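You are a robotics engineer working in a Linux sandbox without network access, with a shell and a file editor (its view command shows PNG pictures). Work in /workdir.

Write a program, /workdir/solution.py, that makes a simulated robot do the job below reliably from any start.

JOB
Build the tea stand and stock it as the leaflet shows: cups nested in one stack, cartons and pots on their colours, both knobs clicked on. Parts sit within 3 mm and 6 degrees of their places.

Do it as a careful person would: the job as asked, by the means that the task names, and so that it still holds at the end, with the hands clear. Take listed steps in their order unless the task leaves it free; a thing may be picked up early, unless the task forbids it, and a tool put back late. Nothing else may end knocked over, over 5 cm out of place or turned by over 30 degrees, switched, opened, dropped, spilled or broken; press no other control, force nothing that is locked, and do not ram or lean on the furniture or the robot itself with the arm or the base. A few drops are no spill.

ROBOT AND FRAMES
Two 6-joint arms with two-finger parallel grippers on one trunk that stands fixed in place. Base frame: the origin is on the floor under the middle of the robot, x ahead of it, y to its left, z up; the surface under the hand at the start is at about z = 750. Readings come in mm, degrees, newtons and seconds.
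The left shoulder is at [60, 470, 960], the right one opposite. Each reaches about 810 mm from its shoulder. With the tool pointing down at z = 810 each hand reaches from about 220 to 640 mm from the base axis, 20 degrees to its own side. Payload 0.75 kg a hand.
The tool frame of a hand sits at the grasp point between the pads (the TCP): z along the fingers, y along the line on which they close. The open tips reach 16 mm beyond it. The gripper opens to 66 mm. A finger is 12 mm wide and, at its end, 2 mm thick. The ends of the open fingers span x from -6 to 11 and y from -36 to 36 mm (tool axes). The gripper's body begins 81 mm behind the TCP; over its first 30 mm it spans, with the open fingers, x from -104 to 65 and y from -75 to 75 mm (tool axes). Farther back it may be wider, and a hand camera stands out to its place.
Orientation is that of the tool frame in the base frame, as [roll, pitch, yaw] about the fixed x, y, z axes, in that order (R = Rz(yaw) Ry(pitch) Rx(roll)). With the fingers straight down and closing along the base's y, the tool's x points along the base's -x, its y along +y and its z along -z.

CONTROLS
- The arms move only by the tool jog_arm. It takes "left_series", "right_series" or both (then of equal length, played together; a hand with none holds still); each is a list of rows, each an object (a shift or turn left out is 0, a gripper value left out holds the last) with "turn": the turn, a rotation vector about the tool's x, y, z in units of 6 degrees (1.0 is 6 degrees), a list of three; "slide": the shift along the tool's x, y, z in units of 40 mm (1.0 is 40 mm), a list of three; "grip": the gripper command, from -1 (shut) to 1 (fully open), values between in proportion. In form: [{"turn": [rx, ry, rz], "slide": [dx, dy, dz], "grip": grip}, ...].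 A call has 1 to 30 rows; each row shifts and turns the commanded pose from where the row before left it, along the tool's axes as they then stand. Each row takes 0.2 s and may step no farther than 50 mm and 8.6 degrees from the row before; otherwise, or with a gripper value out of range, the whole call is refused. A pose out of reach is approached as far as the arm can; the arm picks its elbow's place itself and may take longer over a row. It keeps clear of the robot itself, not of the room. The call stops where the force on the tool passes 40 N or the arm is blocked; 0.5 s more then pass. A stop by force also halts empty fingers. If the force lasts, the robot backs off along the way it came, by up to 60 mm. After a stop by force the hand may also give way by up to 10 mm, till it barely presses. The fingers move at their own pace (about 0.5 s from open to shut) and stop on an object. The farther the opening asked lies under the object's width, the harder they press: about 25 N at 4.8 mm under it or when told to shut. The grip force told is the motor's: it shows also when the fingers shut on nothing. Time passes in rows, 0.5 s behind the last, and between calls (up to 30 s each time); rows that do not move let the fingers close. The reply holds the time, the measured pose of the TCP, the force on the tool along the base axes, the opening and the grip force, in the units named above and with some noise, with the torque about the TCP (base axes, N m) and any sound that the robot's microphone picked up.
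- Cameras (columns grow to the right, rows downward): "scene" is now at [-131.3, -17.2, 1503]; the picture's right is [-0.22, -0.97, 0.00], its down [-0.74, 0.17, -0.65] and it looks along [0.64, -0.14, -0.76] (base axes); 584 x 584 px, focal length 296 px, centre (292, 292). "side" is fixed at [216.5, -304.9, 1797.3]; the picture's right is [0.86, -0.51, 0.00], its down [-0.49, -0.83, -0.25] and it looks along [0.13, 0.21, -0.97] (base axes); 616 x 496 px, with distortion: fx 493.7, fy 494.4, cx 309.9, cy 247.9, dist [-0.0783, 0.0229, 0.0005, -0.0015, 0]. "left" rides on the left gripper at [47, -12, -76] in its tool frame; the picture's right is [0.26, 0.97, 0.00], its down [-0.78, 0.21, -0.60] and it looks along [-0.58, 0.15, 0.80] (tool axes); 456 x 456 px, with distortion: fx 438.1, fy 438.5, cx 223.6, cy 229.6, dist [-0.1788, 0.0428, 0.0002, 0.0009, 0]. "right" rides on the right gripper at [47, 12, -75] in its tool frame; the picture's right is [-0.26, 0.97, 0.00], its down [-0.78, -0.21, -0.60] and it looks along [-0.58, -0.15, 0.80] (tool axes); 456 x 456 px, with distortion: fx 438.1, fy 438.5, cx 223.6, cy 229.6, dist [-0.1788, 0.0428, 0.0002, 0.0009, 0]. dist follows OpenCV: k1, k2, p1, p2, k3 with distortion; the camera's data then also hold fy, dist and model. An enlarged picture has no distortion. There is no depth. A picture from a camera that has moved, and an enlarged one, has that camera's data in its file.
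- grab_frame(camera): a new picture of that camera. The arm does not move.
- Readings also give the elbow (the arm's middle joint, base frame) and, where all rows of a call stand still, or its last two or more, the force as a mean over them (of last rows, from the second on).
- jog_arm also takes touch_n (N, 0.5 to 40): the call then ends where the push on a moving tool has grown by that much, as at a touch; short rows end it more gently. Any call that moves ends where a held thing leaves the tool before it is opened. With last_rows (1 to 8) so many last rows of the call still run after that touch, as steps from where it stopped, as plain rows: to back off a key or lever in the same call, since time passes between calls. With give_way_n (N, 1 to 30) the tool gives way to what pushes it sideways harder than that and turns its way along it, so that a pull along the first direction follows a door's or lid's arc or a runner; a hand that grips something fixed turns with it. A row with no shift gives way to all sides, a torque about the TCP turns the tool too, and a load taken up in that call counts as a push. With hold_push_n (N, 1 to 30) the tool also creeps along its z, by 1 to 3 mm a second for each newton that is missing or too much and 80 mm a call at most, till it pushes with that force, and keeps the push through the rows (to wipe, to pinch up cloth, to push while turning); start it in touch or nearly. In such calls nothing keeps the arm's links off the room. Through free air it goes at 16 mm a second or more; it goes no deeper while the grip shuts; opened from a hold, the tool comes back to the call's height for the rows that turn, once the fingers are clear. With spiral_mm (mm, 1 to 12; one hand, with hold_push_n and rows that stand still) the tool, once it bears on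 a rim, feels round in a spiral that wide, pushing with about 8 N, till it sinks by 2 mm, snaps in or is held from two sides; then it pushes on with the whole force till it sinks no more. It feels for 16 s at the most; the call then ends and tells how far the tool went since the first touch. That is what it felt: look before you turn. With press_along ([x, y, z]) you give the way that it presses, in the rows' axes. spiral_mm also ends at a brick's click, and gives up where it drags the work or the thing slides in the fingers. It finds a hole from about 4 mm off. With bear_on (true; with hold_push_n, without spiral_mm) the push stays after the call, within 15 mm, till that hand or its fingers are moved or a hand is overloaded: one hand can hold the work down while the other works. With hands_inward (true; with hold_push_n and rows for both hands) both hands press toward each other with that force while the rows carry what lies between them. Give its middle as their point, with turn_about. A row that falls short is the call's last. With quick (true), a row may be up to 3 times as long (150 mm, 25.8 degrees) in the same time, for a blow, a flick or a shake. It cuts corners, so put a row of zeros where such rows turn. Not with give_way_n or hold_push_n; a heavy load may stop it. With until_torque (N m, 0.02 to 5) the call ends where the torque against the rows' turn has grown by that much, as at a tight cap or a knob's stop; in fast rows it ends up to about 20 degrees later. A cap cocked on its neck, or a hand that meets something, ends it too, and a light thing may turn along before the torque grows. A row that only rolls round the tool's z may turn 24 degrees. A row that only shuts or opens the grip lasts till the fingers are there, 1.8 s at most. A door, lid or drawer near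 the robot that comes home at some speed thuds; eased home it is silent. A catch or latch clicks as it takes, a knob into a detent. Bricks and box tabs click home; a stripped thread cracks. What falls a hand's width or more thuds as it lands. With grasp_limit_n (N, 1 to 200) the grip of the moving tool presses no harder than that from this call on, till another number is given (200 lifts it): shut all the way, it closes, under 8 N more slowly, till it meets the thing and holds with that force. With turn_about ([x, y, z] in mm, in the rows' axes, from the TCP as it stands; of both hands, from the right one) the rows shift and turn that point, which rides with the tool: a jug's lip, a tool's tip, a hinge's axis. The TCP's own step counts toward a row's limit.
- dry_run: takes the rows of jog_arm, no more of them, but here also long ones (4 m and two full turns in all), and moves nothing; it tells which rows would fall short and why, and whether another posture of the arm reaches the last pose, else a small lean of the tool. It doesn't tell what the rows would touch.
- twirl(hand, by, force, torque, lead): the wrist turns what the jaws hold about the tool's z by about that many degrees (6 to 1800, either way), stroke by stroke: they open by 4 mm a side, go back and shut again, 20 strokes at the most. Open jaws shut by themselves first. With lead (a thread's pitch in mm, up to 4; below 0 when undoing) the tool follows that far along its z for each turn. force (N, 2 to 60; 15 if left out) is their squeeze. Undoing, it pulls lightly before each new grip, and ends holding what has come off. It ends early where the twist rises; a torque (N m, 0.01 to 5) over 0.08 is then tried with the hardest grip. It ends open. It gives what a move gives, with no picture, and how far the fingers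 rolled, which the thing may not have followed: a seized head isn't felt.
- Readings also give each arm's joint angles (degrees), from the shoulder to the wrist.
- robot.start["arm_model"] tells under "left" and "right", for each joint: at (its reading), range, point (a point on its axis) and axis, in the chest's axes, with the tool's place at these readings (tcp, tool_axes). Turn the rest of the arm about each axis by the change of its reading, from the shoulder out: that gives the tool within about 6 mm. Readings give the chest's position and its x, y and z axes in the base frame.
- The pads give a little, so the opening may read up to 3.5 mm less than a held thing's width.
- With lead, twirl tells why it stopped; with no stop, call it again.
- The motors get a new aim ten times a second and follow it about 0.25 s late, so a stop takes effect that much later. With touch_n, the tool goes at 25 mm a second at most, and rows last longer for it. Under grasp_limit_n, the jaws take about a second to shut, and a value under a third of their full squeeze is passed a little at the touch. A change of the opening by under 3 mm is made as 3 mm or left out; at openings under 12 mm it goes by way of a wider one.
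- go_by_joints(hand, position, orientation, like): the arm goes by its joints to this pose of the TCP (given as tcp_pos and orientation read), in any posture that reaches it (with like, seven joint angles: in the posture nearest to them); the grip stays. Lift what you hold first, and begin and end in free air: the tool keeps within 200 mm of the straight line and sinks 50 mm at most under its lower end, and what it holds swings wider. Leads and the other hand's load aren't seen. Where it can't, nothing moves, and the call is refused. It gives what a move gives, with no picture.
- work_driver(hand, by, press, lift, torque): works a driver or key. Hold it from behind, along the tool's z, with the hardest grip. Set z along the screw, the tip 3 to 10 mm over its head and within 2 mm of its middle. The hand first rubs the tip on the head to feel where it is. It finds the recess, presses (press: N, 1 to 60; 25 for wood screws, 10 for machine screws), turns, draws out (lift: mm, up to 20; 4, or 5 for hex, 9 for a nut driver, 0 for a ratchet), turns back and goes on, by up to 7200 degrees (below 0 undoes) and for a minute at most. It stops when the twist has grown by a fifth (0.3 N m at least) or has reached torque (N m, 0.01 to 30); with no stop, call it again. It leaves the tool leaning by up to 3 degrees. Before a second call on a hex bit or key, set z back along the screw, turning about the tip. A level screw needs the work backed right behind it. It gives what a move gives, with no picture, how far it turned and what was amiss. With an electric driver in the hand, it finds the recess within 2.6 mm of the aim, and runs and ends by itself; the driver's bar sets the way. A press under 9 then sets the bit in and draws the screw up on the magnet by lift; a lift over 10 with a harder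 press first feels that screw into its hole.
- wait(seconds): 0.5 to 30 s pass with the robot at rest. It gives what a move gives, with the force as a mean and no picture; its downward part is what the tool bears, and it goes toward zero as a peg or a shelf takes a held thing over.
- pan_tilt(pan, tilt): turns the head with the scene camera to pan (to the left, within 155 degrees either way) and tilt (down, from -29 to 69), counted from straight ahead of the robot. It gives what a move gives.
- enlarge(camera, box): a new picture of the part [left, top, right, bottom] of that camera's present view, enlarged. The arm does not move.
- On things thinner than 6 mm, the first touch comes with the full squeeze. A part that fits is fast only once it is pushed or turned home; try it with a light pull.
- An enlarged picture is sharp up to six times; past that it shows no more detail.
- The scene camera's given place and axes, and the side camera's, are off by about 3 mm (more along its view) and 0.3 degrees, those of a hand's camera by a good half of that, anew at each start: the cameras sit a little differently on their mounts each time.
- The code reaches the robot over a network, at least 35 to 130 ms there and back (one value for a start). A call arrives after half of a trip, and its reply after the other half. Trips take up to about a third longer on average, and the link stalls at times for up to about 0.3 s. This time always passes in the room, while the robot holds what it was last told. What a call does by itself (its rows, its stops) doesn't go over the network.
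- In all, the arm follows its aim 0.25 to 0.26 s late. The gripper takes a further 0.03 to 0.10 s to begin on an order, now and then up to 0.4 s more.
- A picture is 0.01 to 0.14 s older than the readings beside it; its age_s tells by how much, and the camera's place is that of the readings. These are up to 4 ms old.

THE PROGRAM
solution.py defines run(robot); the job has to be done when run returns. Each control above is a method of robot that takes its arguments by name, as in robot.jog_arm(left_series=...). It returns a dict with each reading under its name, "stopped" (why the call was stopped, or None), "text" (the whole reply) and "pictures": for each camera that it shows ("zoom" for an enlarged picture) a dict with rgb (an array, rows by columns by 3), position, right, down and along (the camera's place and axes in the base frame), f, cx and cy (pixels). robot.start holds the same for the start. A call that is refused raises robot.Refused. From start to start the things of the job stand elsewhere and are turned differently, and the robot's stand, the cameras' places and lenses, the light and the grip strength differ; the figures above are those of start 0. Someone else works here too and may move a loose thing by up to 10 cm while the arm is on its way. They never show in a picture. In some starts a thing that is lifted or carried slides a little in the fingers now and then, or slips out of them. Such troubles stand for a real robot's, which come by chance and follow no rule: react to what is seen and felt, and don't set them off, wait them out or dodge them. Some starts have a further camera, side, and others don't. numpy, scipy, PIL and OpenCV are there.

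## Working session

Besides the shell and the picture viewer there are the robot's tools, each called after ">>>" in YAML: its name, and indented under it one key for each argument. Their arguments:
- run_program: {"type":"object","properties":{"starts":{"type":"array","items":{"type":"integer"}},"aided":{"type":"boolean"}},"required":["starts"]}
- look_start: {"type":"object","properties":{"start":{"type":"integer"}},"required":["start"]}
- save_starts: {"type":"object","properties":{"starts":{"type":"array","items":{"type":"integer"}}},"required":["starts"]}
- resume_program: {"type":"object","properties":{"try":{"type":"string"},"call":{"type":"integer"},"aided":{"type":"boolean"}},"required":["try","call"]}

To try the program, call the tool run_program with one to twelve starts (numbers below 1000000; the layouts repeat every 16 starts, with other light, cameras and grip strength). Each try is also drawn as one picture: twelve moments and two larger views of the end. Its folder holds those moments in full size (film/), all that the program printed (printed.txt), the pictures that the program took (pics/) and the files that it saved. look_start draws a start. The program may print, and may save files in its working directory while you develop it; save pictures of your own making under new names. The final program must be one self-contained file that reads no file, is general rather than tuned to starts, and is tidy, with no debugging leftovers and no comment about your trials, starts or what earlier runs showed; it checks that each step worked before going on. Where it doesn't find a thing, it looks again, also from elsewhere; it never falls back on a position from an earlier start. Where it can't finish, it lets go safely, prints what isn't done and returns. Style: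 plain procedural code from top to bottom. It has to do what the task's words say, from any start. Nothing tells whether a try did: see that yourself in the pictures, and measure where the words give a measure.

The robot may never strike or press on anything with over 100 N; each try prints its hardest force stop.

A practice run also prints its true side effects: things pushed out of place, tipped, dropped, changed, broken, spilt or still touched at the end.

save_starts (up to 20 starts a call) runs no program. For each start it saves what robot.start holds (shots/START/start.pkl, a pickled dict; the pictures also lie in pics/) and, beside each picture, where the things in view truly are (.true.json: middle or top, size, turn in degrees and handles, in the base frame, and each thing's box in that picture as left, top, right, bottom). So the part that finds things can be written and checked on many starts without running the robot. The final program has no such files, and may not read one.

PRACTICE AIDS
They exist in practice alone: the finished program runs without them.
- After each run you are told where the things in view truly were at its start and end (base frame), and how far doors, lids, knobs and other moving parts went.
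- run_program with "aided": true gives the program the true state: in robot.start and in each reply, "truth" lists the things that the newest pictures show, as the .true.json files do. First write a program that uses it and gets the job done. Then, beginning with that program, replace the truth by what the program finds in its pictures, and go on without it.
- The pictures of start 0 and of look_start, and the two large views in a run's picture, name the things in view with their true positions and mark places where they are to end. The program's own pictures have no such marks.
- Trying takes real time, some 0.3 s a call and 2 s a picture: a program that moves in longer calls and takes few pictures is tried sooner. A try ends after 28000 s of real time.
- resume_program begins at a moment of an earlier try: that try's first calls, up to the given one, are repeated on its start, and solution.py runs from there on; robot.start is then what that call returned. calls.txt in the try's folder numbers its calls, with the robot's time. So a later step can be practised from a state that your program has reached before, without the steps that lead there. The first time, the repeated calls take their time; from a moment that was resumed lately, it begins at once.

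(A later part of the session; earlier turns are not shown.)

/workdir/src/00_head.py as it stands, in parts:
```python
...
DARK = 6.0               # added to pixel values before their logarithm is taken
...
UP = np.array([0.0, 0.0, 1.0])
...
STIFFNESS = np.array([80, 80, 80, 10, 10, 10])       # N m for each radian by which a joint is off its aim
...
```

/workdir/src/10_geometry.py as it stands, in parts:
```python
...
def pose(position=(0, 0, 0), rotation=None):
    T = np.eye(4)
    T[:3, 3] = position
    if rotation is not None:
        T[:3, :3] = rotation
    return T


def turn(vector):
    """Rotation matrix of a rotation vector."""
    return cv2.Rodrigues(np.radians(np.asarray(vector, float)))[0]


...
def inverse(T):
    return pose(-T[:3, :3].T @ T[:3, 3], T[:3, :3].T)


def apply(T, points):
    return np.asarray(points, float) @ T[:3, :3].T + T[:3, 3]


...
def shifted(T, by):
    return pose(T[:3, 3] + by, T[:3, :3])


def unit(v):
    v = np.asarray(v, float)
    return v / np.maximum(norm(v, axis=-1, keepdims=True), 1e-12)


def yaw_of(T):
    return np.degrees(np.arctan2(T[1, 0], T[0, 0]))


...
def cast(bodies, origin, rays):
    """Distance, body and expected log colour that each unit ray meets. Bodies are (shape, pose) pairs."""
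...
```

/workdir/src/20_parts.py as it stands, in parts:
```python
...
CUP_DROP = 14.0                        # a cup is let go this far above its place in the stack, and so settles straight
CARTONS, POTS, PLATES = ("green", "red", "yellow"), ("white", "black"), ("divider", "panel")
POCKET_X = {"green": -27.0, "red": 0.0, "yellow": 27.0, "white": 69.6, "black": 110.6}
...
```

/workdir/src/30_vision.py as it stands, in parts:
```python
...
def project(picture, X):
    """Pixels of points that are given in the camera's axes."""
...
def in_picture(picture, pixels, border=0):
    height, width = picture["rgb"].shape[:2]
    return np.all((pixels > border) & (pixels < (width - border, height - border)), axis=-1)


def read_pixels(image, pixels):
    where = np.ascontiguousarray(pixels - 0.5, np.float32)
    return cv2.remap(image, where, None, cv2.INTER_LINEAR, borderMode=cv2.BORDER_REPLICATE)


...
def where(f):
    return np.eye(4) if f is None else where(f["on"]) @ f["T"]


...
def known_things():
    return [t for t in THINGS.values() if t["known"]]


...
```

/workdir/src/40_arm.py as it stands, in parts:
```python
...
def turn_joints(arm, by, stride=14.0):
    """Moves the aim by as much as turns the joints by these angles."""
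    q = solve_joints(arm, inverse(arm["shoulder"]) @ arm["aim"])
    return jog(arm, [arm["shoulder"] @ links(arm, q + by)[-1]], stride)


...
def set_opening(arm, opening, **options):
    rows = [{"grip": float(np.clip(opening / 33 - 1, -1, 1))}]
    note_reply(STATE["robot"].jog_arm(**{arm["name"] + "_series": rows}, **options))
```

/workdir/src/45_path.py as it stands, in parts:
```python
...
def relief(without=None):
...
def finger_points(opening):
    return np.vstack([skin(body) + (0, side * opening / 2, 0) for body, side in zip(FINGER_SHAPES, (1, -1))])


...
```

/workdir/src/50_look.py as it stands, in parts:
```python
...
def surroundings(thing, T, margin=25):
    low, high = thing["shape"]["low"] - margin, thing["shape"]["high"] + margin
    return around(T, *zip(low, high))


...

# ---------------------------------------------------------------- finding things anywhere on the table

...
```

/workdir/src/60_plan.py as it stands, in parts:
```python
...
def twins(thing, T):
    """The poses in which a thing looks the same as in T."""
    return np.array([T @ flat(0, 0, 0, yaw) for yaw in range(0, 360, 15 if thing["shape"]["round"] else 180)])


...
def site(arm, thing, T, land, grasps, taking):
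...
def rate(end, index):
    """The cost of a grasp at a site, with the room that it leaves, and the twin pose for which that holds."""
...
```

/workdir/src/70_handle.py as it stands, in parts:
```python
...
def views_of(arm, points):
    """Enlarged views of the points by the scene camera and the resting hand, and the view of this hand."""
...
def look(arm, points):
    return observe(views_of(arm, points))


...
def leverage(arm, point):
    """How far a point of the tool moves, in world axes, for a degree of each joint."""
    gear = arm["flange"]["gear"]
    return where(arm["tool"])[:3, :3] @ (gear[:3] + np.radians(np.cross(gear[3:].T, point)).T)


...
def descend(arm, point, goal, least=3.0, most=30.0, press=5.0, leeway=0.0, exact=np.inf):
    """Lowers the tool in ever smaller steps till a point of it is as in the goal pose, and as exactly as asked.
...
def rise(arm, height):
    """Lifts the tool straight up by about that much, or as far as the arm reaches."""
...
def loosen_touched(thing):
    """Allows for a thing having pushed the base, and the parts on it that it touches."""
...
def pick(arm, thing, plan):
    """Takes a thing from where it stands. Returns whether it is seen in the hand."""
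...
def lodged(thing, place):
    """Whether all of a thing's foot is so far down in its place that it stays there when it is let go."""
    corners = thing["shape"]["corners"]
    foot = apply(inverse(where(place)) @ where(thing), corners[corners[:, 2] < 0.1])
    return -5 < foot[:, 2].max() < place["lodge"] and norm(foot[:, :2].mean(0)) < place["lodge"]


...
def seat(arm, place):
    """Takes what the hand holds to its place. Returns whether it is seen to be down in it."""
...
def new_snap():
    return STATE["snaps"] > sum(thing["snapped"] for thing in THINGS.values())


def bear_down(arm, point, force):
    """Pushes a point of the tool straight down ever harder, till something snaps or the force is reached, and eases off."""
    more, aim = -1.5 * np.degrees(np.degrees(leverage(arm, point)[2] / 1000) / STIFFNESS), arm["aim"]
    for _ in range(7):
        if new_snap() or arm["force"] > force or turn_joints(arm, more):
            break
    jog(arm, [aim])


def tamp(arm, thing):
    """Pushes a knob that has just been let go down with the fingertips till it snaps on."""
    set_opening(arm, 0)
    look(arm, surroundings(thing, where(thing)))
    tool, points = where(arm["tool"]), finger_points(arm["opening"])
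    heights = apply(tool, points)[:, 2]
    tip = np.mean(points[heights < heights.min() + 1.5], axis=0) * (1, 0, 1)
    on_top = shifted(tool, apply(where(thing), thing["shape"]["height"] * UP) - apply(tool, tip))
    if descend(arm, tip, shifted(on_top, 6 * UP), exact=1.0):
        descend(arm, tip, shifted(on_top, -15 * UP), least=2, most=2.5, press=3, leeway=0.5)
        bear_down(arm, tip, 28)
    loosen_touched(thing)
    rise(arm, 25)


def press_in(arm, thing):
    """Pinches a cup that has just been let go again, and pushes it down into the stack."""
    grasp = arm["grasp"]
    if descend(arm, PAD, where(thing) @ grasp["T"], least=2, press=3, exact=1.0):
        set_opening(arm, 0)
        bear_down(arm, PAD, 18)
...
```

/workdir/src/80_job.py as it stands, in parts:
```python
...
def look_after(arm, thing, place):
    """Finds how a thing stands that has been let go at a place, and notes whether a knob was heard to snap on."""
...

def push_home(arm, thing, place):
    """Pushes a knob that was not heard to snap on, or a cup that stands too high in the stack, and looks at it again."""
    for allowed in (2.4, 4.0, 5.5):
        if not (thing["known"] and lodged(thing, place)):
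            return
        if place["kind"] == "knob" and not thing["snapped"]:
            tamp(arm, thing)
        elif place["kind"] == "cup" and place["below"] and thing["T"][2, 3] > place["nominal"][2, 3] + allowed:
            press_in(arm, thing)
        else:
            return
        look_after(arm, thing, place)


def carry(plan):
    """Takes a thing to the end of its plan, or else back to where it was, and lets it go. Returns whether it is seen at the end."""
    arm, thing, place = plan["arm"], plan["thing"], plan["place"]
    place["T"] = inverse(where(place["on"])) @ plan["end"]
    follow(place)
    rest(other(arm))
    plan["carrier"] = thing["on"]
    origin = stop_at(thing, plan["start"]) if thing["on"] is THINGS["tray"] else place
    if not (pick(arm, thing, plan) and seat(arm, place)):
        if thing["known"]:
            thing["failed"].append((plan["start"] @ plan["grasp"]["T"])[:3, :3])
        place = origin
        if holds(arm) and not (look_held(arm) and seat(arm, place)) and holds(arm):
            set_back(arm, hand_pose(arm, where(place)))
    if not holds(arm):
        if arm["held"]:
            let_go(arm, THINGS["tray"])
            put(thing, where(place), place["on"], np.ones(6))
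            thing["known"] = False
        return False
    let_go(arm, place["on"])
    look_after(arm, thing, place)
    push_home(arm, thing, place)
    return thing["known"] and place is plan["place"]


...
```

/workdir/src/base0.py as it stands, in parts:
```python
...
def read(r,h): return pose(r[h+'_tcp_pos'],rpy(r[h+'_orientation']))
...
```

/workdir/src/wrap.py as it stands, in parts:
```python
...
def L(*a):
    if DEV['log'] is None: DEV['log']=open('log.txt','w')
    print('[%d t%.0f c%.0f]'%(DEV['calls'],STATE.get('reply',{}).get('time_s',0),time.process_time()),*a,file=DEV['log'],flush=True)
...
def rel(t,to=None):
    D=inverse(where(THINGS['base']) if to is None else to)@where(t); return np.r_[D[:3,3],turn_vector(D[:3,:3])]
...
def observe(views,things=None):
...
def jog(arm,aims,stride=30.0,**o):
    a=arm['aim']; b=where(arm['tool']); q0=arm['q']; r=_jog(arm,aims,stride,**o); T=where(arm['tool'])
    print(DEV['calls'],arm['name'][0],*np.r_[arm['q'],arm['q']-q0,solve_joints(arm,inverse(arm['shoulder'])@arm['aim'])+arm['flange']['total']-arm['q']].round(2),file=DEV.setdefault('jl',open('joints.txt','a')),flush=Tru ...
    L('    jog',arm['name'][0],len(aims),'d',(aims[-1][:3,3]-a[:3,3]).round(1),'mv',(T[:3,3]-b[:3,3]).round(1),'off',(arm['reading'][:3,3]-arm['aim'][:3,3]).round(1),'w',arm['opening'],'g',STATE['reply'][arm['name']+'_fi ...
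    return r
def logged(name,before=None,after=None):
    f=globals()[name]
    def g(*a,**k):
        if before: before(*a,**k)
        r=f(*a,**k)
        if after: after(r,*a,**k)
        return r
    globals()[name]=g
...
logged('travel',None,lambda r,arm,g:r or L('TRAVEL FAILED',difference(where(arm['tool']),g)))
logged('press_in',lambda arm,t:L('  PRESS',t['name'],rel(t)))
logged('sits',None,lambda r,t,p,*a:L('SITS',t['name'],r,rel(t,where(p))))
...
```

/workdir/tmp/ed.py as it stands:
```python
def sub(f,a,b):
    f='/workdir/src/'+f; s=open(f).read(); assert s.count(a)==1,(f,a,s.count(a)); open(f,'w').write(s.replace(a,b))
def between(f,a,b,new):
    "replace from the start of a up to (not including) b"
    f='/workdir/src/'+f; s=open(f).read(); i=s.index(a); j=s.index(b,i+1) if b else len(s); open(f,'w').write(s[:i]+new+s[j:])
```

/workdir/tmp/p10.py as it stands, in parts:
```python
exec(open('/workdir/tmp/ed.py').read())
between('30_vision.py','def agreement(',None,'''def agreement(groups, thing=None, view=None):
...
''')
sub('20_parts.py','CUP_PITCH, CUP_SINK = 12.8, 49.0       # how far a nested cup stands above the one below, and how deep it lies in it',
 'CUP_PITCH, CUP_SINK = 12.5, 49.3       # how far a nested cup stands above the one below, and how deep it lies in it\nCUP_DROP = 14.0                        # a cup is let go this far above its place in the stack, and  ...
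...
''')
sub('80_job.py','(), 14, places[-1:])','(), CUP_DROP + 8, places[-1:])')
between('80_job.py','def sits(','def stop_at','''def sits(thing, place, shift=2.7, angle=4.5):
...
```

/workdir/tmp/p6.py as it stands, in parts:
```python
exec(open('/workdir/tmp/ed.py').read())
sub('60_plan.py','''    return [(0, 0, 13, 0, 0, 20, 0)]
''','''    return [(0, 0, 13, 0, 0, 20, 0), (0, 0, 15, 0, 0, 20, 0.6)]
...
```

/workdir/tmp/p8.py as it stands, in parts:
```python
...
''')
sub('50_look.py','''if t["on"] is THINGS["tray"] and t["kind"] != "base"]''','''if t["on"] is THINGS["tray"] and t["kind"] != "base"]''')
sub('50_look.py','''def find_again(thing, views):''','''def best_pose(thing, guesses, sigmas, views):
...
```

```bash
cd /workdir; cat src/40_arm.py src/45_path.py; cat tmp/fn.sh; cat dev.py; cat build.sh
```

```text
# ---------------------------------------------------------------- the arms' build
# Joint angles here: heading, lean of the upper arm, bend of the elbow, forearm roll, wrist bend, tool roll.
# The readings are off by what the frames stand, flange (the joints' zeros), tool and camera come to hold.

def set_up_arm(start, hand):
    model = start["arm_model"][hand]
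    chest = pose(start["chest position"], nearest_rotation(start["chest axes"]))
    shoulder, elbow, wrist = np.array(model["point"])[[1, 3, 5]]
    tool = chest @ pose(model["tcp"], nearest_rotation(model["tool_axes"]))
    arm = dict(name=hand, side=1 if hand == "left" else -1, shoulder=pose(apply(chest, shoulder)), aim=tool, reading=tool,
               lengths=(norm(elbow - shoulder), norm(wrist - elbow), norm(model["tcp"] - wrist)), held=None, resting=False,
               drag=DRAG, level=0.0, mount=inverse(tool) @ stated_pose(start["pictures"][hand]))
    arm["stand"] = frame(arm["shoulder"], None, (5, 5, 2, 0.4, 0.4, 0.2))
    arm["flange"] = frame(np.eye(4), arm["stand"], (0.8, 0.8, 0.6, 2.2, 2.2, 2.2))
    arm["tool"] = frame(np.eye(4), arm["flange"], TOOL_PLAY)
    arm["camera"] = frame(arm["mount"], arm["tool"], (2.7, 2.7, 2.7, 0.2, 0.2, 0.2))
    arm["grip"] = frame(np.eye(4), arm["tool"], np.ones(6))
    arm["fingers"] = [frame(np.eye(4), arm["tool"], shape=s, play=0.05) for s in FINGER_SHAPES]
    arm["palm"] = frame(np.eye(4), arm["tool"], shape=palm_shape(arm["side"]))
    arm["limbs"] = [frame(np.eye(4), arm["stand"], shape=s) for s in (UPPER_ARM, FOREARM)]
    ARMS[hand] = arm


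def other(arm):
    return ARMS["right" if arm["name"] == "left" else "left"]


def links(arm, q):
    """Poses of upper arm, forearm, wrist housing, wrist and tool about the shoulder; each has its z along the link."""
    upper_length, fore_length, hand_length = arm["lengths"]
    upper = pose(rotation=turn((0, 0, q[0])) @ turn((0, q[1], 0)))
    fore = upper @ pose((0, 0, upper_length), turn((0, q[2], 0)))
    housing = fore @ pose((0, 0, fore_length), turn((0, 0, q[3])))
    wrist = housing @ pose(rotation=turn((0, q[4], 0)))
    return upper, fore, housing, wrist, wrist @ pose((0, 0, hand_length), turn((0, 0, q[5])))


def solve_joints(arm, T):
    """Joint angles, elbow up, that put the tool at poses about the shoulder, or as near as the stretched arm gets."""
    upper, fore, hand = arm["lengths"]
    x, y, z = np.moveaxis(T[..., :3, 3] - hand * T[..., :3, 2], -1, 0)
    reach, heading = np.sqrt(x * x + y * y + z * z), np.arctan2(y, x)
    bend = np.arccos(np.clip((reach ** 2 - upper ** 2 - fore ** 2) / (2 * upper * fore), -1, 1))
    lean = np.arccos(z / reach) - np.arctan2(fore * np.sin(bend), upper + fore * np.cos(bend))
    along = np.stack([np.sin(lean + bend) * np.cos(heading), np.sin(lean + bend) * np.sin(heading), np.cos(lean + bend)], -1)
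    level = np.stack([-np.sin(heading), np.cos(heading), 0 * heading], -1)
    R = np.stack([np.cross(level, along), level, along], -2) @ T[..., :3, :3]
    wrist = np.arctan2(R[..., 1, 2], R[..., 0, 2]), np.arccos(np.clip(R[..., 2, 2], -1, 1)), np.arctan2(R[..., 2, 1], -R[..., 2, 0])
    return np.degrees(np.stack([heading, lean, bend, *wrist], -1))


def joints_for(arm, T):
    return solve_joints(arm, inverse(arm["stand"]["T"]) @ T)


def tool_at(arm, q):
    return arm["stand"]["T"] @ links(arm, q)[-1]


def strain(arm, q):
    """How awkward postures are; infinite beyond the joints' ranges."""
    reading = q - arm["flange"]["total"]
    room = np.minimum(reading - LOW_JOINTS, HIGH_JOINTS - reading)
    return np.where(room.min(-1) < 0, np.inf, (1 - np.minimum(room / 16, 1)) ** 2 @ (1, 1, 3, 1, 2, 1))


def note_reading(arm, reading):
    """Moves the frames of an arm to a new reading of its tool's pose."""
    moved = difference(arm["reading"], reading)
    keep = np.exp(-norm(moved[:3]) / 250 - norm(moved[3:]) / 50 - 0.005)
    arm["tool"]["T"] = step(keep * difference(np.eye(4), arm["tool"]["T"]))
    loosen(arm["tool"], TOOL_PLAY * np.sqrt(1 - keep ** 2), keep)
    arm["reading"] = reading
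    arm["q"] = solve_joints(arm, inverse(arm["shoulder"]) @ reading) + arm["flange"]["total"]
    upper, _, housing, _, tool = links(arm, arm["q"])
    gear = [100 * difference(tool, links(arm, arm["q"] + 0.01 * joint)[-1]) for joint in np.eye(6)]
    arm["flange"].update(T=tool, gear=np.transpose(gear))
    arm["limbs"][0]["T"], arm["limbs"][1]["T"] = upper, housing


def note_reply(reply):
    STATE["reply"] = reply
    for line in reply["text"].lower().splitlines():
        if line.strip().startswith("heard"):
            STATE["snaps"] += line.count("snap") + line.count("click") - line.count("pop")
    for hand, arm in ARMS.items():
        roll, pitch, yaw = reply[hand + "_orientation"]
        note_reading(arm, pose(reply[hand + "_tcp_pos"], turn((0, 0, yaw)) @ turn((0, pitch, 0)) @ turn((roll, 0, 0))))
        arm["opening"], arm["force"] = reply[hand + "_gripper_width"], reply[hand + "_contact_force"][2]
        for finger, side in zip(arm["fingers"], (1, -1)):
            finger["T"] = pose((0, side * arm["opening"] / 2, 0))


def bodies_of(arm):
    return arm["fingers"] + [arm["palm"]] + arm["limbs"]


# ---------------------------------------------------------------- moving

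def push(arm):
    """By how many newtons the tool bears on something; about as many millimetres of its aim make that push."""
    return arm["force"] - arm["drag"]


def slack(arm):
    """How far the tool is above its aim: SLACK_DOWN when it has come down freely, and less while friction holds it."""
    return arm["reading"][2, 3] - arm["aim"][2, 3] - arm["level"]


def jog(arm, aims, stride=30.0, **options):
    """Leads the commanded pose through the aims. Returns why it was stopped, or None."""
    rows, height = [], arm["reading"][2, 3]
    for A, B in zip([arm["aim"]] + aims, aims):
        shift, spin = B[:3, 3] - A[:3, 3], difference(A, B)[3:]
        count = max(1, int(np.ceil(max(norm(shift), 4.5 * norm(spin)) / stride)))
        for i in range(count):
            axes = A[:3, :3] @ turn(spin * i / count)
            rows.append({"slide": (shift @ axes / count / 40).tolist(), "turn": (spin / count / 6).tolist()})
    arm["aim"] = aims[-1]
    for first in range(0, len(rows), 30):
        reply = STATE["robot"].jog_arm(**{arm["name"] + "_series": rows[first:first + 30]}, **options)
        note_reply(reply)
        if reply["stopped"]:
            arm["aim"] = arm["reading"]
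            return reply["stopped"]
    if arm["reading"][2, 3] < height - 4 and -1.2 < push(arm) < 2.5:
        arm["level"] += 0.5 * (slack(arm) - SLACK_DOWN)
        arm["drag"] += 0.04 * push(arm)
    return None


def aim_for(arm, q):
    return arm["shoulder"] @ links(arm, q - arm["flange"]["total"])[-1]


def turn_joints(arm, by, stride=14.0):
    """Moves the aim by as much as turns the joints by these angles."""
    q = solve_joints(arm, inverse(arm["shoulder"]) @ arm["aim"])
    return jog(arm, [arm["shoulder"] @ links(arm, q + by)[-1]], stride)


def joints_toward(arm, goal):
    return joints_for(arm, goal) - joints_for(arm, where(arm["tool"]))


def set_opening(arm, opening, **options):
    rows = [{"grip": float(np.clip(opening / 33 - 1, -1, 1))}]
    note_reply(STATE["robot"].jog_arm(**{arm["name"] + "_series": rows}, **options))


# ---------------------------------------------------------------- room to move
# A relief holds the height of all that stands on the table, once for each margin by which that is widened.

def relief(without=None):
    heights = np.full(RELIEF_CELLS, TABLE_Z, np.float32)
    for thing in known_things():
        if thing is without or any(thing is arm["held"] for arm in ARMS.values()):
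            continue
        T = where(thing)
        for solid in thing["shape"]["solids"]:
            corners = apply(T, solid["corners"])
            cells = (corners[:, :2] - RELIEF_CORNER) / RELIEF_PITCH
            low, high = (np.clip(np.round(c), 0, RELIEF_CELLS).astype(int) for c in (cells.min(0) - 1, cells.max(0) + 2))
            if (high <= low).any():
                continue
            inside = np.zeros(high - low, np.uint8)
            cv2.fillConvexPoly(inside, cv2.convexHull(np.round(16 * (cells - low)[:, ::-1]).astype(np.int32)), 1, shift=4)
            x, y = np.ogrid[low[0]:high[0], low[1]:high[1]]
            x, y = x * RELIEF_PITCH + RELIEF_CORNER[0] - T[0, 3], y * RELIEF_PITCH + RELIEF_CORNER[1] - T[1, 3]
            top = np.full(inside.shape, corners[:, 2].max())
            for normal, offset in zip(solid["normals"] @ T[:3, :3].T, solid["offsets"]):
                if normal[2] > 0.3:
                    top = np.minimum(top, T[2, 3] + (offset - normal[0] * x - normal[1] * y) / normal[2])
            patch = heights[low[0]:high[0], low[1]:high[1]]
            np.maximum(patch, top * inside, out=patch, casting="unsafe")
    sizes = [2 * round(margin / RELIEF_PITCH) + 1 for margin in MARGINS]
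    return np.dstack([cv2.dilate(heights, cv2.getStructuringElement(cv2.MORPH_ELLIPSE, (size, size))) for size in sizes])


def wary_relief():
    """The relief, at least as high all over as the things whose places are not known."""
    tops = [TRAY_Z + thing["shape"]["high"][2] for thing in missing_parts()]
    return np.maximum(relief(), max(tops, default=TABLE_Z))


def height_over(land, points):
    """For each margin, how far the lowest of the points is above the relief."""
    cells = np.clip(((points[:, :2] - RELIEF_CORNER) / RELIEF_PITCH + 0.5).astype(int), 0, np.subtract(RELIEF_CELLS, 1))
    return (points[:, 2:] - land[cells[:, 0], cells[:, 1]]).min(0)


def room(land, points):
    """The gap that the points keep to all things, here and on the way straight up, as far as the largest margin."""
    return np.minimum(height_over(land, points), MARGINS).max()


def finger_points(opening):
    return np.vstack([skin(body) + (0, side * opening / 2, 0) for body, side in zip(FINGER_SHAPES, (1, -1))])


def arm_points(arm, q):
    """Points of the palm and the forearm in a posture."""
    _, _, housing, _, tool = (arm["stand"]["T"] @ link for link in links(arm, q))
    return np.vstack([apply(tool, skin(arm["palm"]["shape"], 7)), apply(housing, skin(FOREARM, 14))])


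def carried_points(arm):
    """Points of the fingers and of what they hold, in the tool's axes."""
    held = arm["held"]
    load = [apply(inverse(where(arm["tool"])) @ where(held), skin(held["shape"]))] if held else []
    return np.vstack([finger_points(arm["opening"])] + load)


def raised(arm, q, height):
    """The posture with the tool that much higher, and drawn toward the shoulder if it would be out of reach."""
    T = shifted(links(arm, q)[-1], height * UP)
    upper, fore, hand = arm["lengths"]
    wrist = T[:3, 3] - hand * T[:3, 2]
    reach_squared = upper ** 2 + fore ** 2 + 2 * upper * fore * np.cos(np.radians(min(q[2], LOW_JOINTS[2] + 6)))
    T[:2, 3] -= wrist[:2] * max(0, 1 - np.sqrt(max(reach_squared - wrist[2] ** 2, 1)) / norm(wrist[:2]))
    return solve_joints(arm, T)


def postures_between(a, b):
    count = int(np.ceil(max(abs(b - a) @ (0.5, 0.5, 0.3, 0.2, 0.2, 0.15), 1)))
    return list(np.linspace(a, b, count + 1)[1:])


def route(arm, goal, land):
    """Three legs of postures, up, across and down, that lead to the goal with the most room."""
    carried, start, found = carried_points(arm), arm["q"], []
    wanted = SAFE_HEIGHT + (10 + 0.3 * abs(apply(arm["grasp"]["T"], PAD)[0]) if arm["held"] else 0)
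    for height, extra in itertools.product((0, 30, 60, 100, 150, 200), (0, 80)):
        level = max(tool_at(arm, q)[2, 3] for q in (start, goal)) + height
        first, last = (raised(arm, q, min(level - tool_at(arm, q)[2, 3], 2 * height)) for q in (start, goal))
        first, last = (q if np.isfinite(strain(arm, q)) else end for q, end in ((first, start), (last, goal)))
        middle = raised(arm, (first + last) / 2, extra)
        if not np.isfinite(strain(arm, middle)):
            middle = (first + last) / 2
        legs = [postures_between(start, first), postures_between(first, middle) + postures_between(middle, last),
                postures_between(last, goal)]
        gaps = [[height_over(land, np.vstack([arm_points(arm, q), apply(tool_at(arm, q), carried)])) for q in leg[::2]]
                for leg in legs]
        lack = max(wanted - min(gap[-1] for gap in gaps[1]), 0) + 10 * max(-min(gap[0] for gap in gaps[0] + gaps[2]), 0)
        found.append((lack, legs))
        if lack == 0:
            break
    return min(found, key=lambda item: item[0])[1]


def travel(arm, goal):
    """Takes the tool over all things to a true pose. Returns whether it got there."""
    q, land = joints_for(arm, goal), wary_relief()
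    for _ in range(3):
        for leg in route(arm, q, land):
            aims = [shifted(aim_for(arm, posture), SAG * UP) for posture in leg]
            if norm(difference(arm["aim"], aims[-1])) > 4 and jog(arm, aims[(len(aims) - 1) % 3::3], 36):
                break
        miss = difference(where(arm["tool"]), goal)
        if norm(miss[:3]) < 25 and norm(miss[3:]) < 6:
            return True
        arm["aim"] = shifted(arm["reading"], SAG * UP)
    return False


def viewpoint(arm, eye, target):
    """An easy pose of the tool that has its camera at or near the eye, looking at the target."""
    land, found = wary_relief(), []
    homeward = unit((arm["stand"]["T"][:3, 3] - eye) * (1, 1, 0))
    for pull, roll in itertools.product(range(0, 250, 40), range(0, 360, 15)):
        position = eye + pull * homeward
        T = tool_pose(position, target - position, (0.1, 1, 0)) @ flat(0, 0, 0, roll) @ inverse(arm["camera"]["T"])
        q = joints_for(arm, T)
        found.append((strain(arm, q) + pull / 100 + (q[3] / 150) ** 2 + (q[5] / 150) ** 2, T, q))
    for cost, T, q in sorted(found, key=lambda item: item[0]):
        points = np.vstack([arm_points(arm, q), apply(T, carried_points(arm))])
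        if np.isfinite(cost) and height_over(land, points)[-1] > SAFE_HEIGHT:
            return T
    return None


show () 
{ 
    awk -v a=$2 -v b=$3 '{n=substr($1,2)+0; if(n>=a&&n<=b)print}' runs/$1/log.txt | sed -e 's/ t[0-9]* c[0-9]*\]/]/' -e 's/  */ /g' -e 's/\[ /[/g' -e 's/jog //' | cut -c1-${4:-170}
}
looks() { # run from to -> tmp/a.jpg with the overlays of the looks in these calls (at most 4, evenly)
python - "$@" <<'PY'
import cv2,numpy as np,re,sys
run,a,b=sys.argv[1],int(sys.argv[2]),int(sys.argv[3]); n=int(sys.argv[4]) if len(sys.argv)>4 else 3
L=open('/workdir/runs/%s/log.txt'%run).read()
ks={int(c):int(k) for c,k in re.findall(r'\[(\d+) t\d+ c\d+\] look (\d+)',L) if a<=int(c)<=b}
cs=list(ks); cs=[cs[i] for i in sorted(set(np.linspace(0,len(cs)-1,n).round().astype(int)))]
print([(c,ks[c]) for c in cs])
a=[cv2.imread('/workdir/runs/%s/v%03d.jpg'%(run,ks[c])) for c in cs]; w=max(i.shape[1] for i in a)
cv2.imwrite('/workdir/tmp/a.jpg',np.vstack([cv2.copyMakeBorder(i,0,0,0,w-i.shape[1],0) for i in a]))
PY
}
brief() { show $1 $2 $3 ${4:-170} | grep -vE '^\[[0-9]+\] [lr] [0-9]+ d '; }
pics() { # pairs run:call ... -> tmp/a.jpg with the first look at each call, at 2/3 size
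python - "$@" <<'PY'
import cv2,numpy as np,re,sys,glob
A=[]
for x in sys.argv[1:]:
    run,c=x.split(':'); run=glob.glob('/workdir/runs/%s'%run.replace('_','_start'))[0]
    ks=[(abs(int(a)-int(c)),int(k)) for a,k in re.findall(r'\[(\d+) t\d+ c\d+\] look (\d+)',open(run+'/log.txt').read())]
    im=cv2.imread(run+'/v%03d.jpg'%min(ks)[1]); im=cv2.copyMakeBorder(im,0,0,0,max(0,1560-im.shape[1]),0)
    im=cv2.resize(im,None,fx=.62,fy=.62,interpolation=cv2.INTER_AREA); cv2.putText(im,x,(5,18),0,.6,(0,255,255),2); A.append(im)
if len(A)%2: A.append(0*A[0])
cv2.imwrite('/workdir/tmp/a.jpg',np.vstack([np.hstack(A[i:i+2]) for i in range(0,len(A),2)]))
PY
}
import glob,pickle,time,sys,os
for _f in sorted(glob.glob('/workdir/src/[0-9]*.py')):
    exec(compile(open(_f).read(),_f,'exec'))
from PIL import Image
np.set_printoptions(precision=2,suppress=True,linewidth=170)
def draw(view,groups,s=1.5,gain=None):
    im=view['rgb'].astype(float); gain=gain or 230/np.percentile(im,98)
    im=cv2.resize((255*np.clip(im*gain/255,0,1)**.85).astype(np.uint8),None,fx=s,fy=s,interpolation=cv2.INTER_CUBIC)
    for g in groups:
        if g['view'] is view:
            for p,ok in zip(g['pixels'],g.get('good',np.ones(len(g['pixels']),bool))):
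                cv2.circle(im,tuple(np.round((p*s-.5)*16).astype(int).tolist()),18,(0,255,0) if ok else (255,0,255),-1,cv2.LINE_AA,4)
    return im
def sheet(ims,f,cols=3):
    h=max(i.shape[0] for i in ims);w=max(i.shape[1] for i in ims)
    W=np.zeros((h*((len(ims)+cols-1)//cols),w*cols,3),np.uint8)
    for k,i in enumerate(ims): W[k//cols*h:k//cols*h+i.shape[0],k%cols*w:k%cols*w+i.shape[1]]=i
    Image.fromarray(W).save(f)
def edge_report(G,shp,minn=6,thr=0.12):
    "per-edge triangulated offsets in the shape's frame"
    acc={}
    for g in G:
        if g['thing']['shape'] is not shp: continue
        _,J=locate(g,[g['thing']]); Jn=np.einsum('ni,nij->nj',g['across'],J)[:,:3]
        for j,p,e,m,ok in zip(Jn,g['points'],g['edges'],g['miss'],g['good']):
            acc.setdefault(e if e<500 else (500,int(p[2]//12)),[]).append((j,p,m,ok))
    for e,l in sorted(acc.items(),key=lambda a:str(a[0])):
        if len(l)<minn: continue
        J=np.array([a[0] for a in l]);p=np.array([a[1] for a in l]);m=np.array([a[2] for a in l]);ok=np.mean([a[3] for a in l])
        if isinstance(e,tuple):
            r=unit(p*[1,1,0]); print('  sil z',e[1]*12+6,len(l),'dr',np.median(m/(J*r).sum(1)).round(2)); continue
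        allp=shp['points'][shp['edges']==e]; t=shp['tangents'][shp['edges']==e]; c=allp.mean(0)
        ring=abs(t.mean(0)).max()<.5
        A=np.c_[(J*unit((p-c)*[1,1,0])).sum(1),J[:,2],J[:,0],J[:,1]] if ring else J
        x=np.zeros(A.shape[1])
        for _ in range(8):
            w=1/(1+((m-A@x)/.6)**2)**2; H=(A.T*w)@A+np.eye(len(x))*(np.array([1,1,8,8]) if ring else 1.5); x=np.linalg.solve(H,A.T@(w*m))
        if abs(x).max()>thr: print('  ring' if ring else '  line',c.round(1),norm(allp[0]-c).round(1) if ring else t[0].round(1),len(l),round(ok,2),x)
def plot(series,f,w=1300,h=150):
    "series: list of (title, x, [y...])"
    ims=[]
    for title,x,ys in series:
        im=np.full((h,w,3),255,np.uint8); x=np.array(x,float); lo=min(np.min(y) for y in ys); hi=max(np.max(y) for y in ys)+1e-9
        for y,c in zip(ys,[(0,0,0),(220,0,0),(0,140,0),(0,0,220),(200,120,0),(160,0,160)]):
            p=np.c_[10+(x-x.min())/(np.ptp(x)+1e-9)*(w-20),h-6-(np.array(y)-lo)/(hi-lo)*(h-24)]
            cv2.polylines(im,[np.round(p*16).astype(np.int32)],False,c,1,cv2.LINE_AA,4)
        cv2.putText(im,'%s  y %.2f..%.2f  x %.0f..%.0f'%(title,lo,hi,x.min(),x.max()),(4,13),0,.45,(0,0,0),1,cv2.LINE_AA); im[-1]=128; ims.append(im)
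    Image.fromarray(np.vstack(ims)).save(f)
def load_state(f):
    S,F,A,T,*rest=pickle.load(open(f,'rb'))
    STATE.clear(); STATE.update(S); FRAMES[:]=F; ARMS.clear(); ARMS.update(A); THINGS.clear(); THINGS.update(T)
    STATE['covariance']=STATE['covariance'].astype(float)+1e-6*np.eye(len(STATE['covariance']))
    for th in THINGS.values(): th['shape']=SHAPES[th['kind']]; th['play']=EDGE_PLAY.get(th['kind'],.1)
    for a in ARMS.values():
        for b,s in zip(bodies_of(a),FINGER_SHAPES+[palm_shape(a['side']),UPPER_ARM,FOREARM]): b['shape']=s
    return rest
def load_look(run,k):
    "state before look k of a run, and its views"
    import json
    d='/workdir/runs/%s/'%run
    calls,cams=load_state(d+'s%03d.pkl'%k)
    nums=[int(l.split()[0]) for l in open(d+'calls.txt') if l.split() and l.split()[-1] in('enlarge','grab_frame')]
    files=sorted([f for f in glob.glob(d+'pics/*.png') if not os.path.basename(f).startswith('000_')],key=lambda f:int(os.path.basename(f).split('_')[0]))
    fs=[f for n,f in zip(nums,files) if n<=calls][-len(cams):]
    views=[]
    for c,f in zip(cams,fs):
        j=json.load(open(f[:-4]+'.json'))
        views.append(dict(j,rgb=np.array(Image.open(f).convert('RGB')),frame=STATE['scene'] if c=='scene' else ARMS[c]['camera'],camera=c,robot=[b for a in ARMS.values() for b in bodies_of(a)]))
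    return views
#!/bin/bash
# usage: build.sh experiment [run tag]
cd /workdir
cat src/[0-9]*.py src/wrap.py src/$1.py > solution.py
if [ -n "$2" ]; then echo "RESUME=('$2','$3')" >> solution.py; grep "CHECKPOINT $3" runs/$2/log.txt; fi
python -m pyflakes solution.py 2>/dev/null | head; python -c "import ast;ast.parse(open('solution.py').read())"
```

```bash
cd /workdir; cp -r src src_old8; cat > tmp/p11.py <<'EOF'
exec(open('/workdir/tmp/ed.py').read())
s=open('/workdir/src/70_handle.py').read()
i=s.index('def bear_down')
s=s[:i]+'''def tamp(arm, thing):
    """Pushes a knob that has just been let go down with the fingertips, ever harder, till it snaps on."""
    set_opening(arm, 0)
    look(arm, surroundings(thing, where(thing)))
    tool, points = where(arm["tool"]), finger_points(arm["opening"])
    heights = apply(tool, points)[:, 2]
    tip = np.mean(points[heights < heights.min() + 1.5], axis=0) * (1, 0, 1)
    on_top = shifted(tool, apply(where(thing), thing["shape"]["height"] * UP) - apply(tool, tip))
    if descend(arm, tip, shifted(on_top, 6 * UP), exact=1.0):
        descend(arm, tip, shifted(on_top, -15 * UP), least=2, most=2.5, press=3, leeway=0.5)
        more, aim = -1.5 * np.degrees(np.degrees(leverage(arm, tip)[2] / 1000) / STIFFNESS), arm["aim"]
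        for _ in range(7):
            if new_snap() or arm["force"] > 28 or turn_joints(arm, more):
                break
        jog(arm, [aim])
    loosen_touched(thing)
    rise(arm, 25)


'''
open('/workdir/src/70_handle.py','w').write(s)
between('80_job.py','def push_home','def carry','''def line_up(arm, place):
    """Turns a place so that the cup in the hand will have its facets like all others on the stand, and nest fully."""
    cup = arm["held"]
    views = views_of(arm, surroundings(cup, where(cup)))
    observe(views)
    T = pose(where(place)[:3, 3], where(place["on"])[:3, :3] @ turn((0, 0, -picture_turn(cup, views[:-1]))))
    cost, twin = rate(site(arm, cup, T, relief(), [arm["grasp"]], False), 0)
    if np.isfinite(cost):
        place["T"] = inverse(where(place["on"])) @ twin


''')
sub('80_job.py','''    if not (pick(arm, thing, plan) and seat(arm, place)):
''','''    picked = pick(arm, thing, plan)
    if picked and place["kind"] == "cup":
        line_up(arm, place)
    if not (picked and seat(arm, place)):
''')
sub('80_job.py','''    push_home(arm, thing, place)
''','''    for _ in range(3):
        if place["kind"] == "knob" and thing["known"] and lodged(thing, place) and not thing["snapped"]:
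            tamp(arm, thing)
            look_after(arm, thing, place)
''')
sub('60_plan.py','range(0, 360, 15 if thing["shape"]["round"] else 180)','range(0, 360, CUP_FACET if thing["shape"]["round"] else 180)')
sub('20_parts.py','''CARTONS, POTS, PLATES =''','''CUP_FACET = 18                         # degrees that each flat strip of a cup's wall takes up
CUP_PICTURE = ((18, 31), (20, 29), (26, 18), (29, 20), (32, 21))       # heights on its wall, and degrees to either side
CARTONS, POTS, PLATES =''')
sub('50_look.py','''# ---------------------------------------------------------------- finding things anywhere''','''def picture_turn(cup, views):
    """The turn about a cup's axis at which the light picture on its wall is seen, which is also on the opposite side."""
    angles, (heights, widths) = np.arange(360.0), np.transpose(CUP_PICTURE)
    outward = np.c_[np.cos(np.radians(angles)), np.sin(np.radians(angles)), 0 * angles]
    wall = (outward * (22.5 + 0.118 * heights)[:, None, None] + heights[:, None, None] * UP).reshape(-1, 3)
    points, votes = apply(where(cup), wall), np.zeros(len(wall))
    for view in views:
        C = where(view["frame"])
        X, rays = apply(inverse(C), points), unit(points - C[:3, 3])
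        depth = cast([(b["shape"], where(b)) for b in known_things() + view["robot"]], C[:3, 3], rays)[0]
        facing = -(rays @ where(cup)[:3, :3] * unit(wall * (1, 1, 0))).sum(1)
        pixels = project(view, X)
        seen = in_picture(view, pixels) & (depth > norm(X, axis=1) - 2) & (facing > 0.3)
        if seen.sum() > 100:
            light = np.log(read_pixels(view["rgb"][..., 1].astype(np.float32), pixels[None])[0] + DARK)
            votes += seen * facing ** 2 * np.tanh(4 * (light - np.percentile(light[seen], 25) - 0.55))
    offsets = abs((angles[:180, None] - angles + 90) % 180 - 90)
    return np.einsum("ra,rta->t", votes.reshape(len(heights), -1), np.tanh((widths[:, None, None] - offsets) / 3)).argmax()


# ---------------------------------------------------------------- finding things anywhere''')
sub('wrap.py','''logged('press_in',lambda arm,t:L('  PRESS',t['name'],rel(t)))''','''logged('picture_turn',None,lambda r,c,v:L('  LOGO',r,'world %.0f'%((r+yaw_of(where(c)))%180)))
logged('line_up',lambda a,p:L('  yaw before %.0f'%yaw_of(p['T'])),lambda r,a,p:L('  yaw after %.0f'%yaw_of(p['T'])))''')
EOF
python tmp/p11.py; cat tmp/ed.py; ./build.sh e19; sed -n '/^def line_up/,/^def filled/p' src/80_job.py
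```

```text
def sub(f,a,b):
    f='/workdir/src/'+f; s=open(f).read(); assert s.count(a)==1,(f,a,s.count(a)); open(f,'w').write(s.replace(a,b))
def between(f,a,b,new):
    "replace from the start of a up to (not including) b"
    f='/workdir/src/'+f; s=open(f).read(); i=s.index(a); j=s.index(b,i+1) if b else len(s); open(f,'w').write(s[:i]+new+s[j:])
def line_up(arm, place):
    """Turns a place so that the cup in the hand will have its facets like all others on the stand, and nest fully."""
    cup = arm["held"]
    views = views_of(arm, surroundings(cup, where(cup)))
    observe(views)
    T = pose(where(place)[:3, 3], where(place["on"])[:3, :3] @ turn((0, 0, -picture_turn(cup, views[:-1]))))
    cost, twin = rate(site(arm, cup, T, relief(), [arm["grasp"]], False), 0)
    if np.isfinite(cost):
        place["T"] = inverse(where(place["on"])) @ twin


def carry(plan):
    """Takes a thing to the end of its plan, or else back to where it was, and lets it go. Returns whether it is seen at the end."""
    arm, thing, place = plan["arm"], plan["thing"], plan["place"]
    place["T"] = inverse(where(place["on"])) @ plan["end"]
    follow(place)
    rest(other(arm))
    plan["carrier"] = thing["on"]
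    origin = stop_at(thing, plan["start"]) if thing["on"] is THINGS["tray"] else place
    picked = pick(arm, thing, plan)
    if picked and place["kind"] == "cup":
        line_up(arm, place)
    if not (picked and seat(arm, place)):
        if thing["known"]:
            thing["failed"].append((plan["start"] @ plan["grasp"]["T"])[:3, :3])
        place = origin
        if holds(arm) and not (look_held(arm) and seat(arm, place)) and holds(arm):
            set_back(arm, hand_pose(arm, where(place)))
    if not holds(arm):
        if arm["held"]:
            let_go(arm, THINGS["tray"])
            put(thing, where(place), place["on"], np.ones(6))
            thing["known"] = False
        return False
    let_go(arm, place["on"])
    look_after(arm, thing, place)
    for _ in range(3):
        if place["kind"] == "knob" and thing["known"] and lodged(thing, place) and not thing["snapped"]:
            tamp(arm, thing)
            look_after(arm, thing, place)
    return thing["known"] and place is plan["place"]


def filled(place):
```

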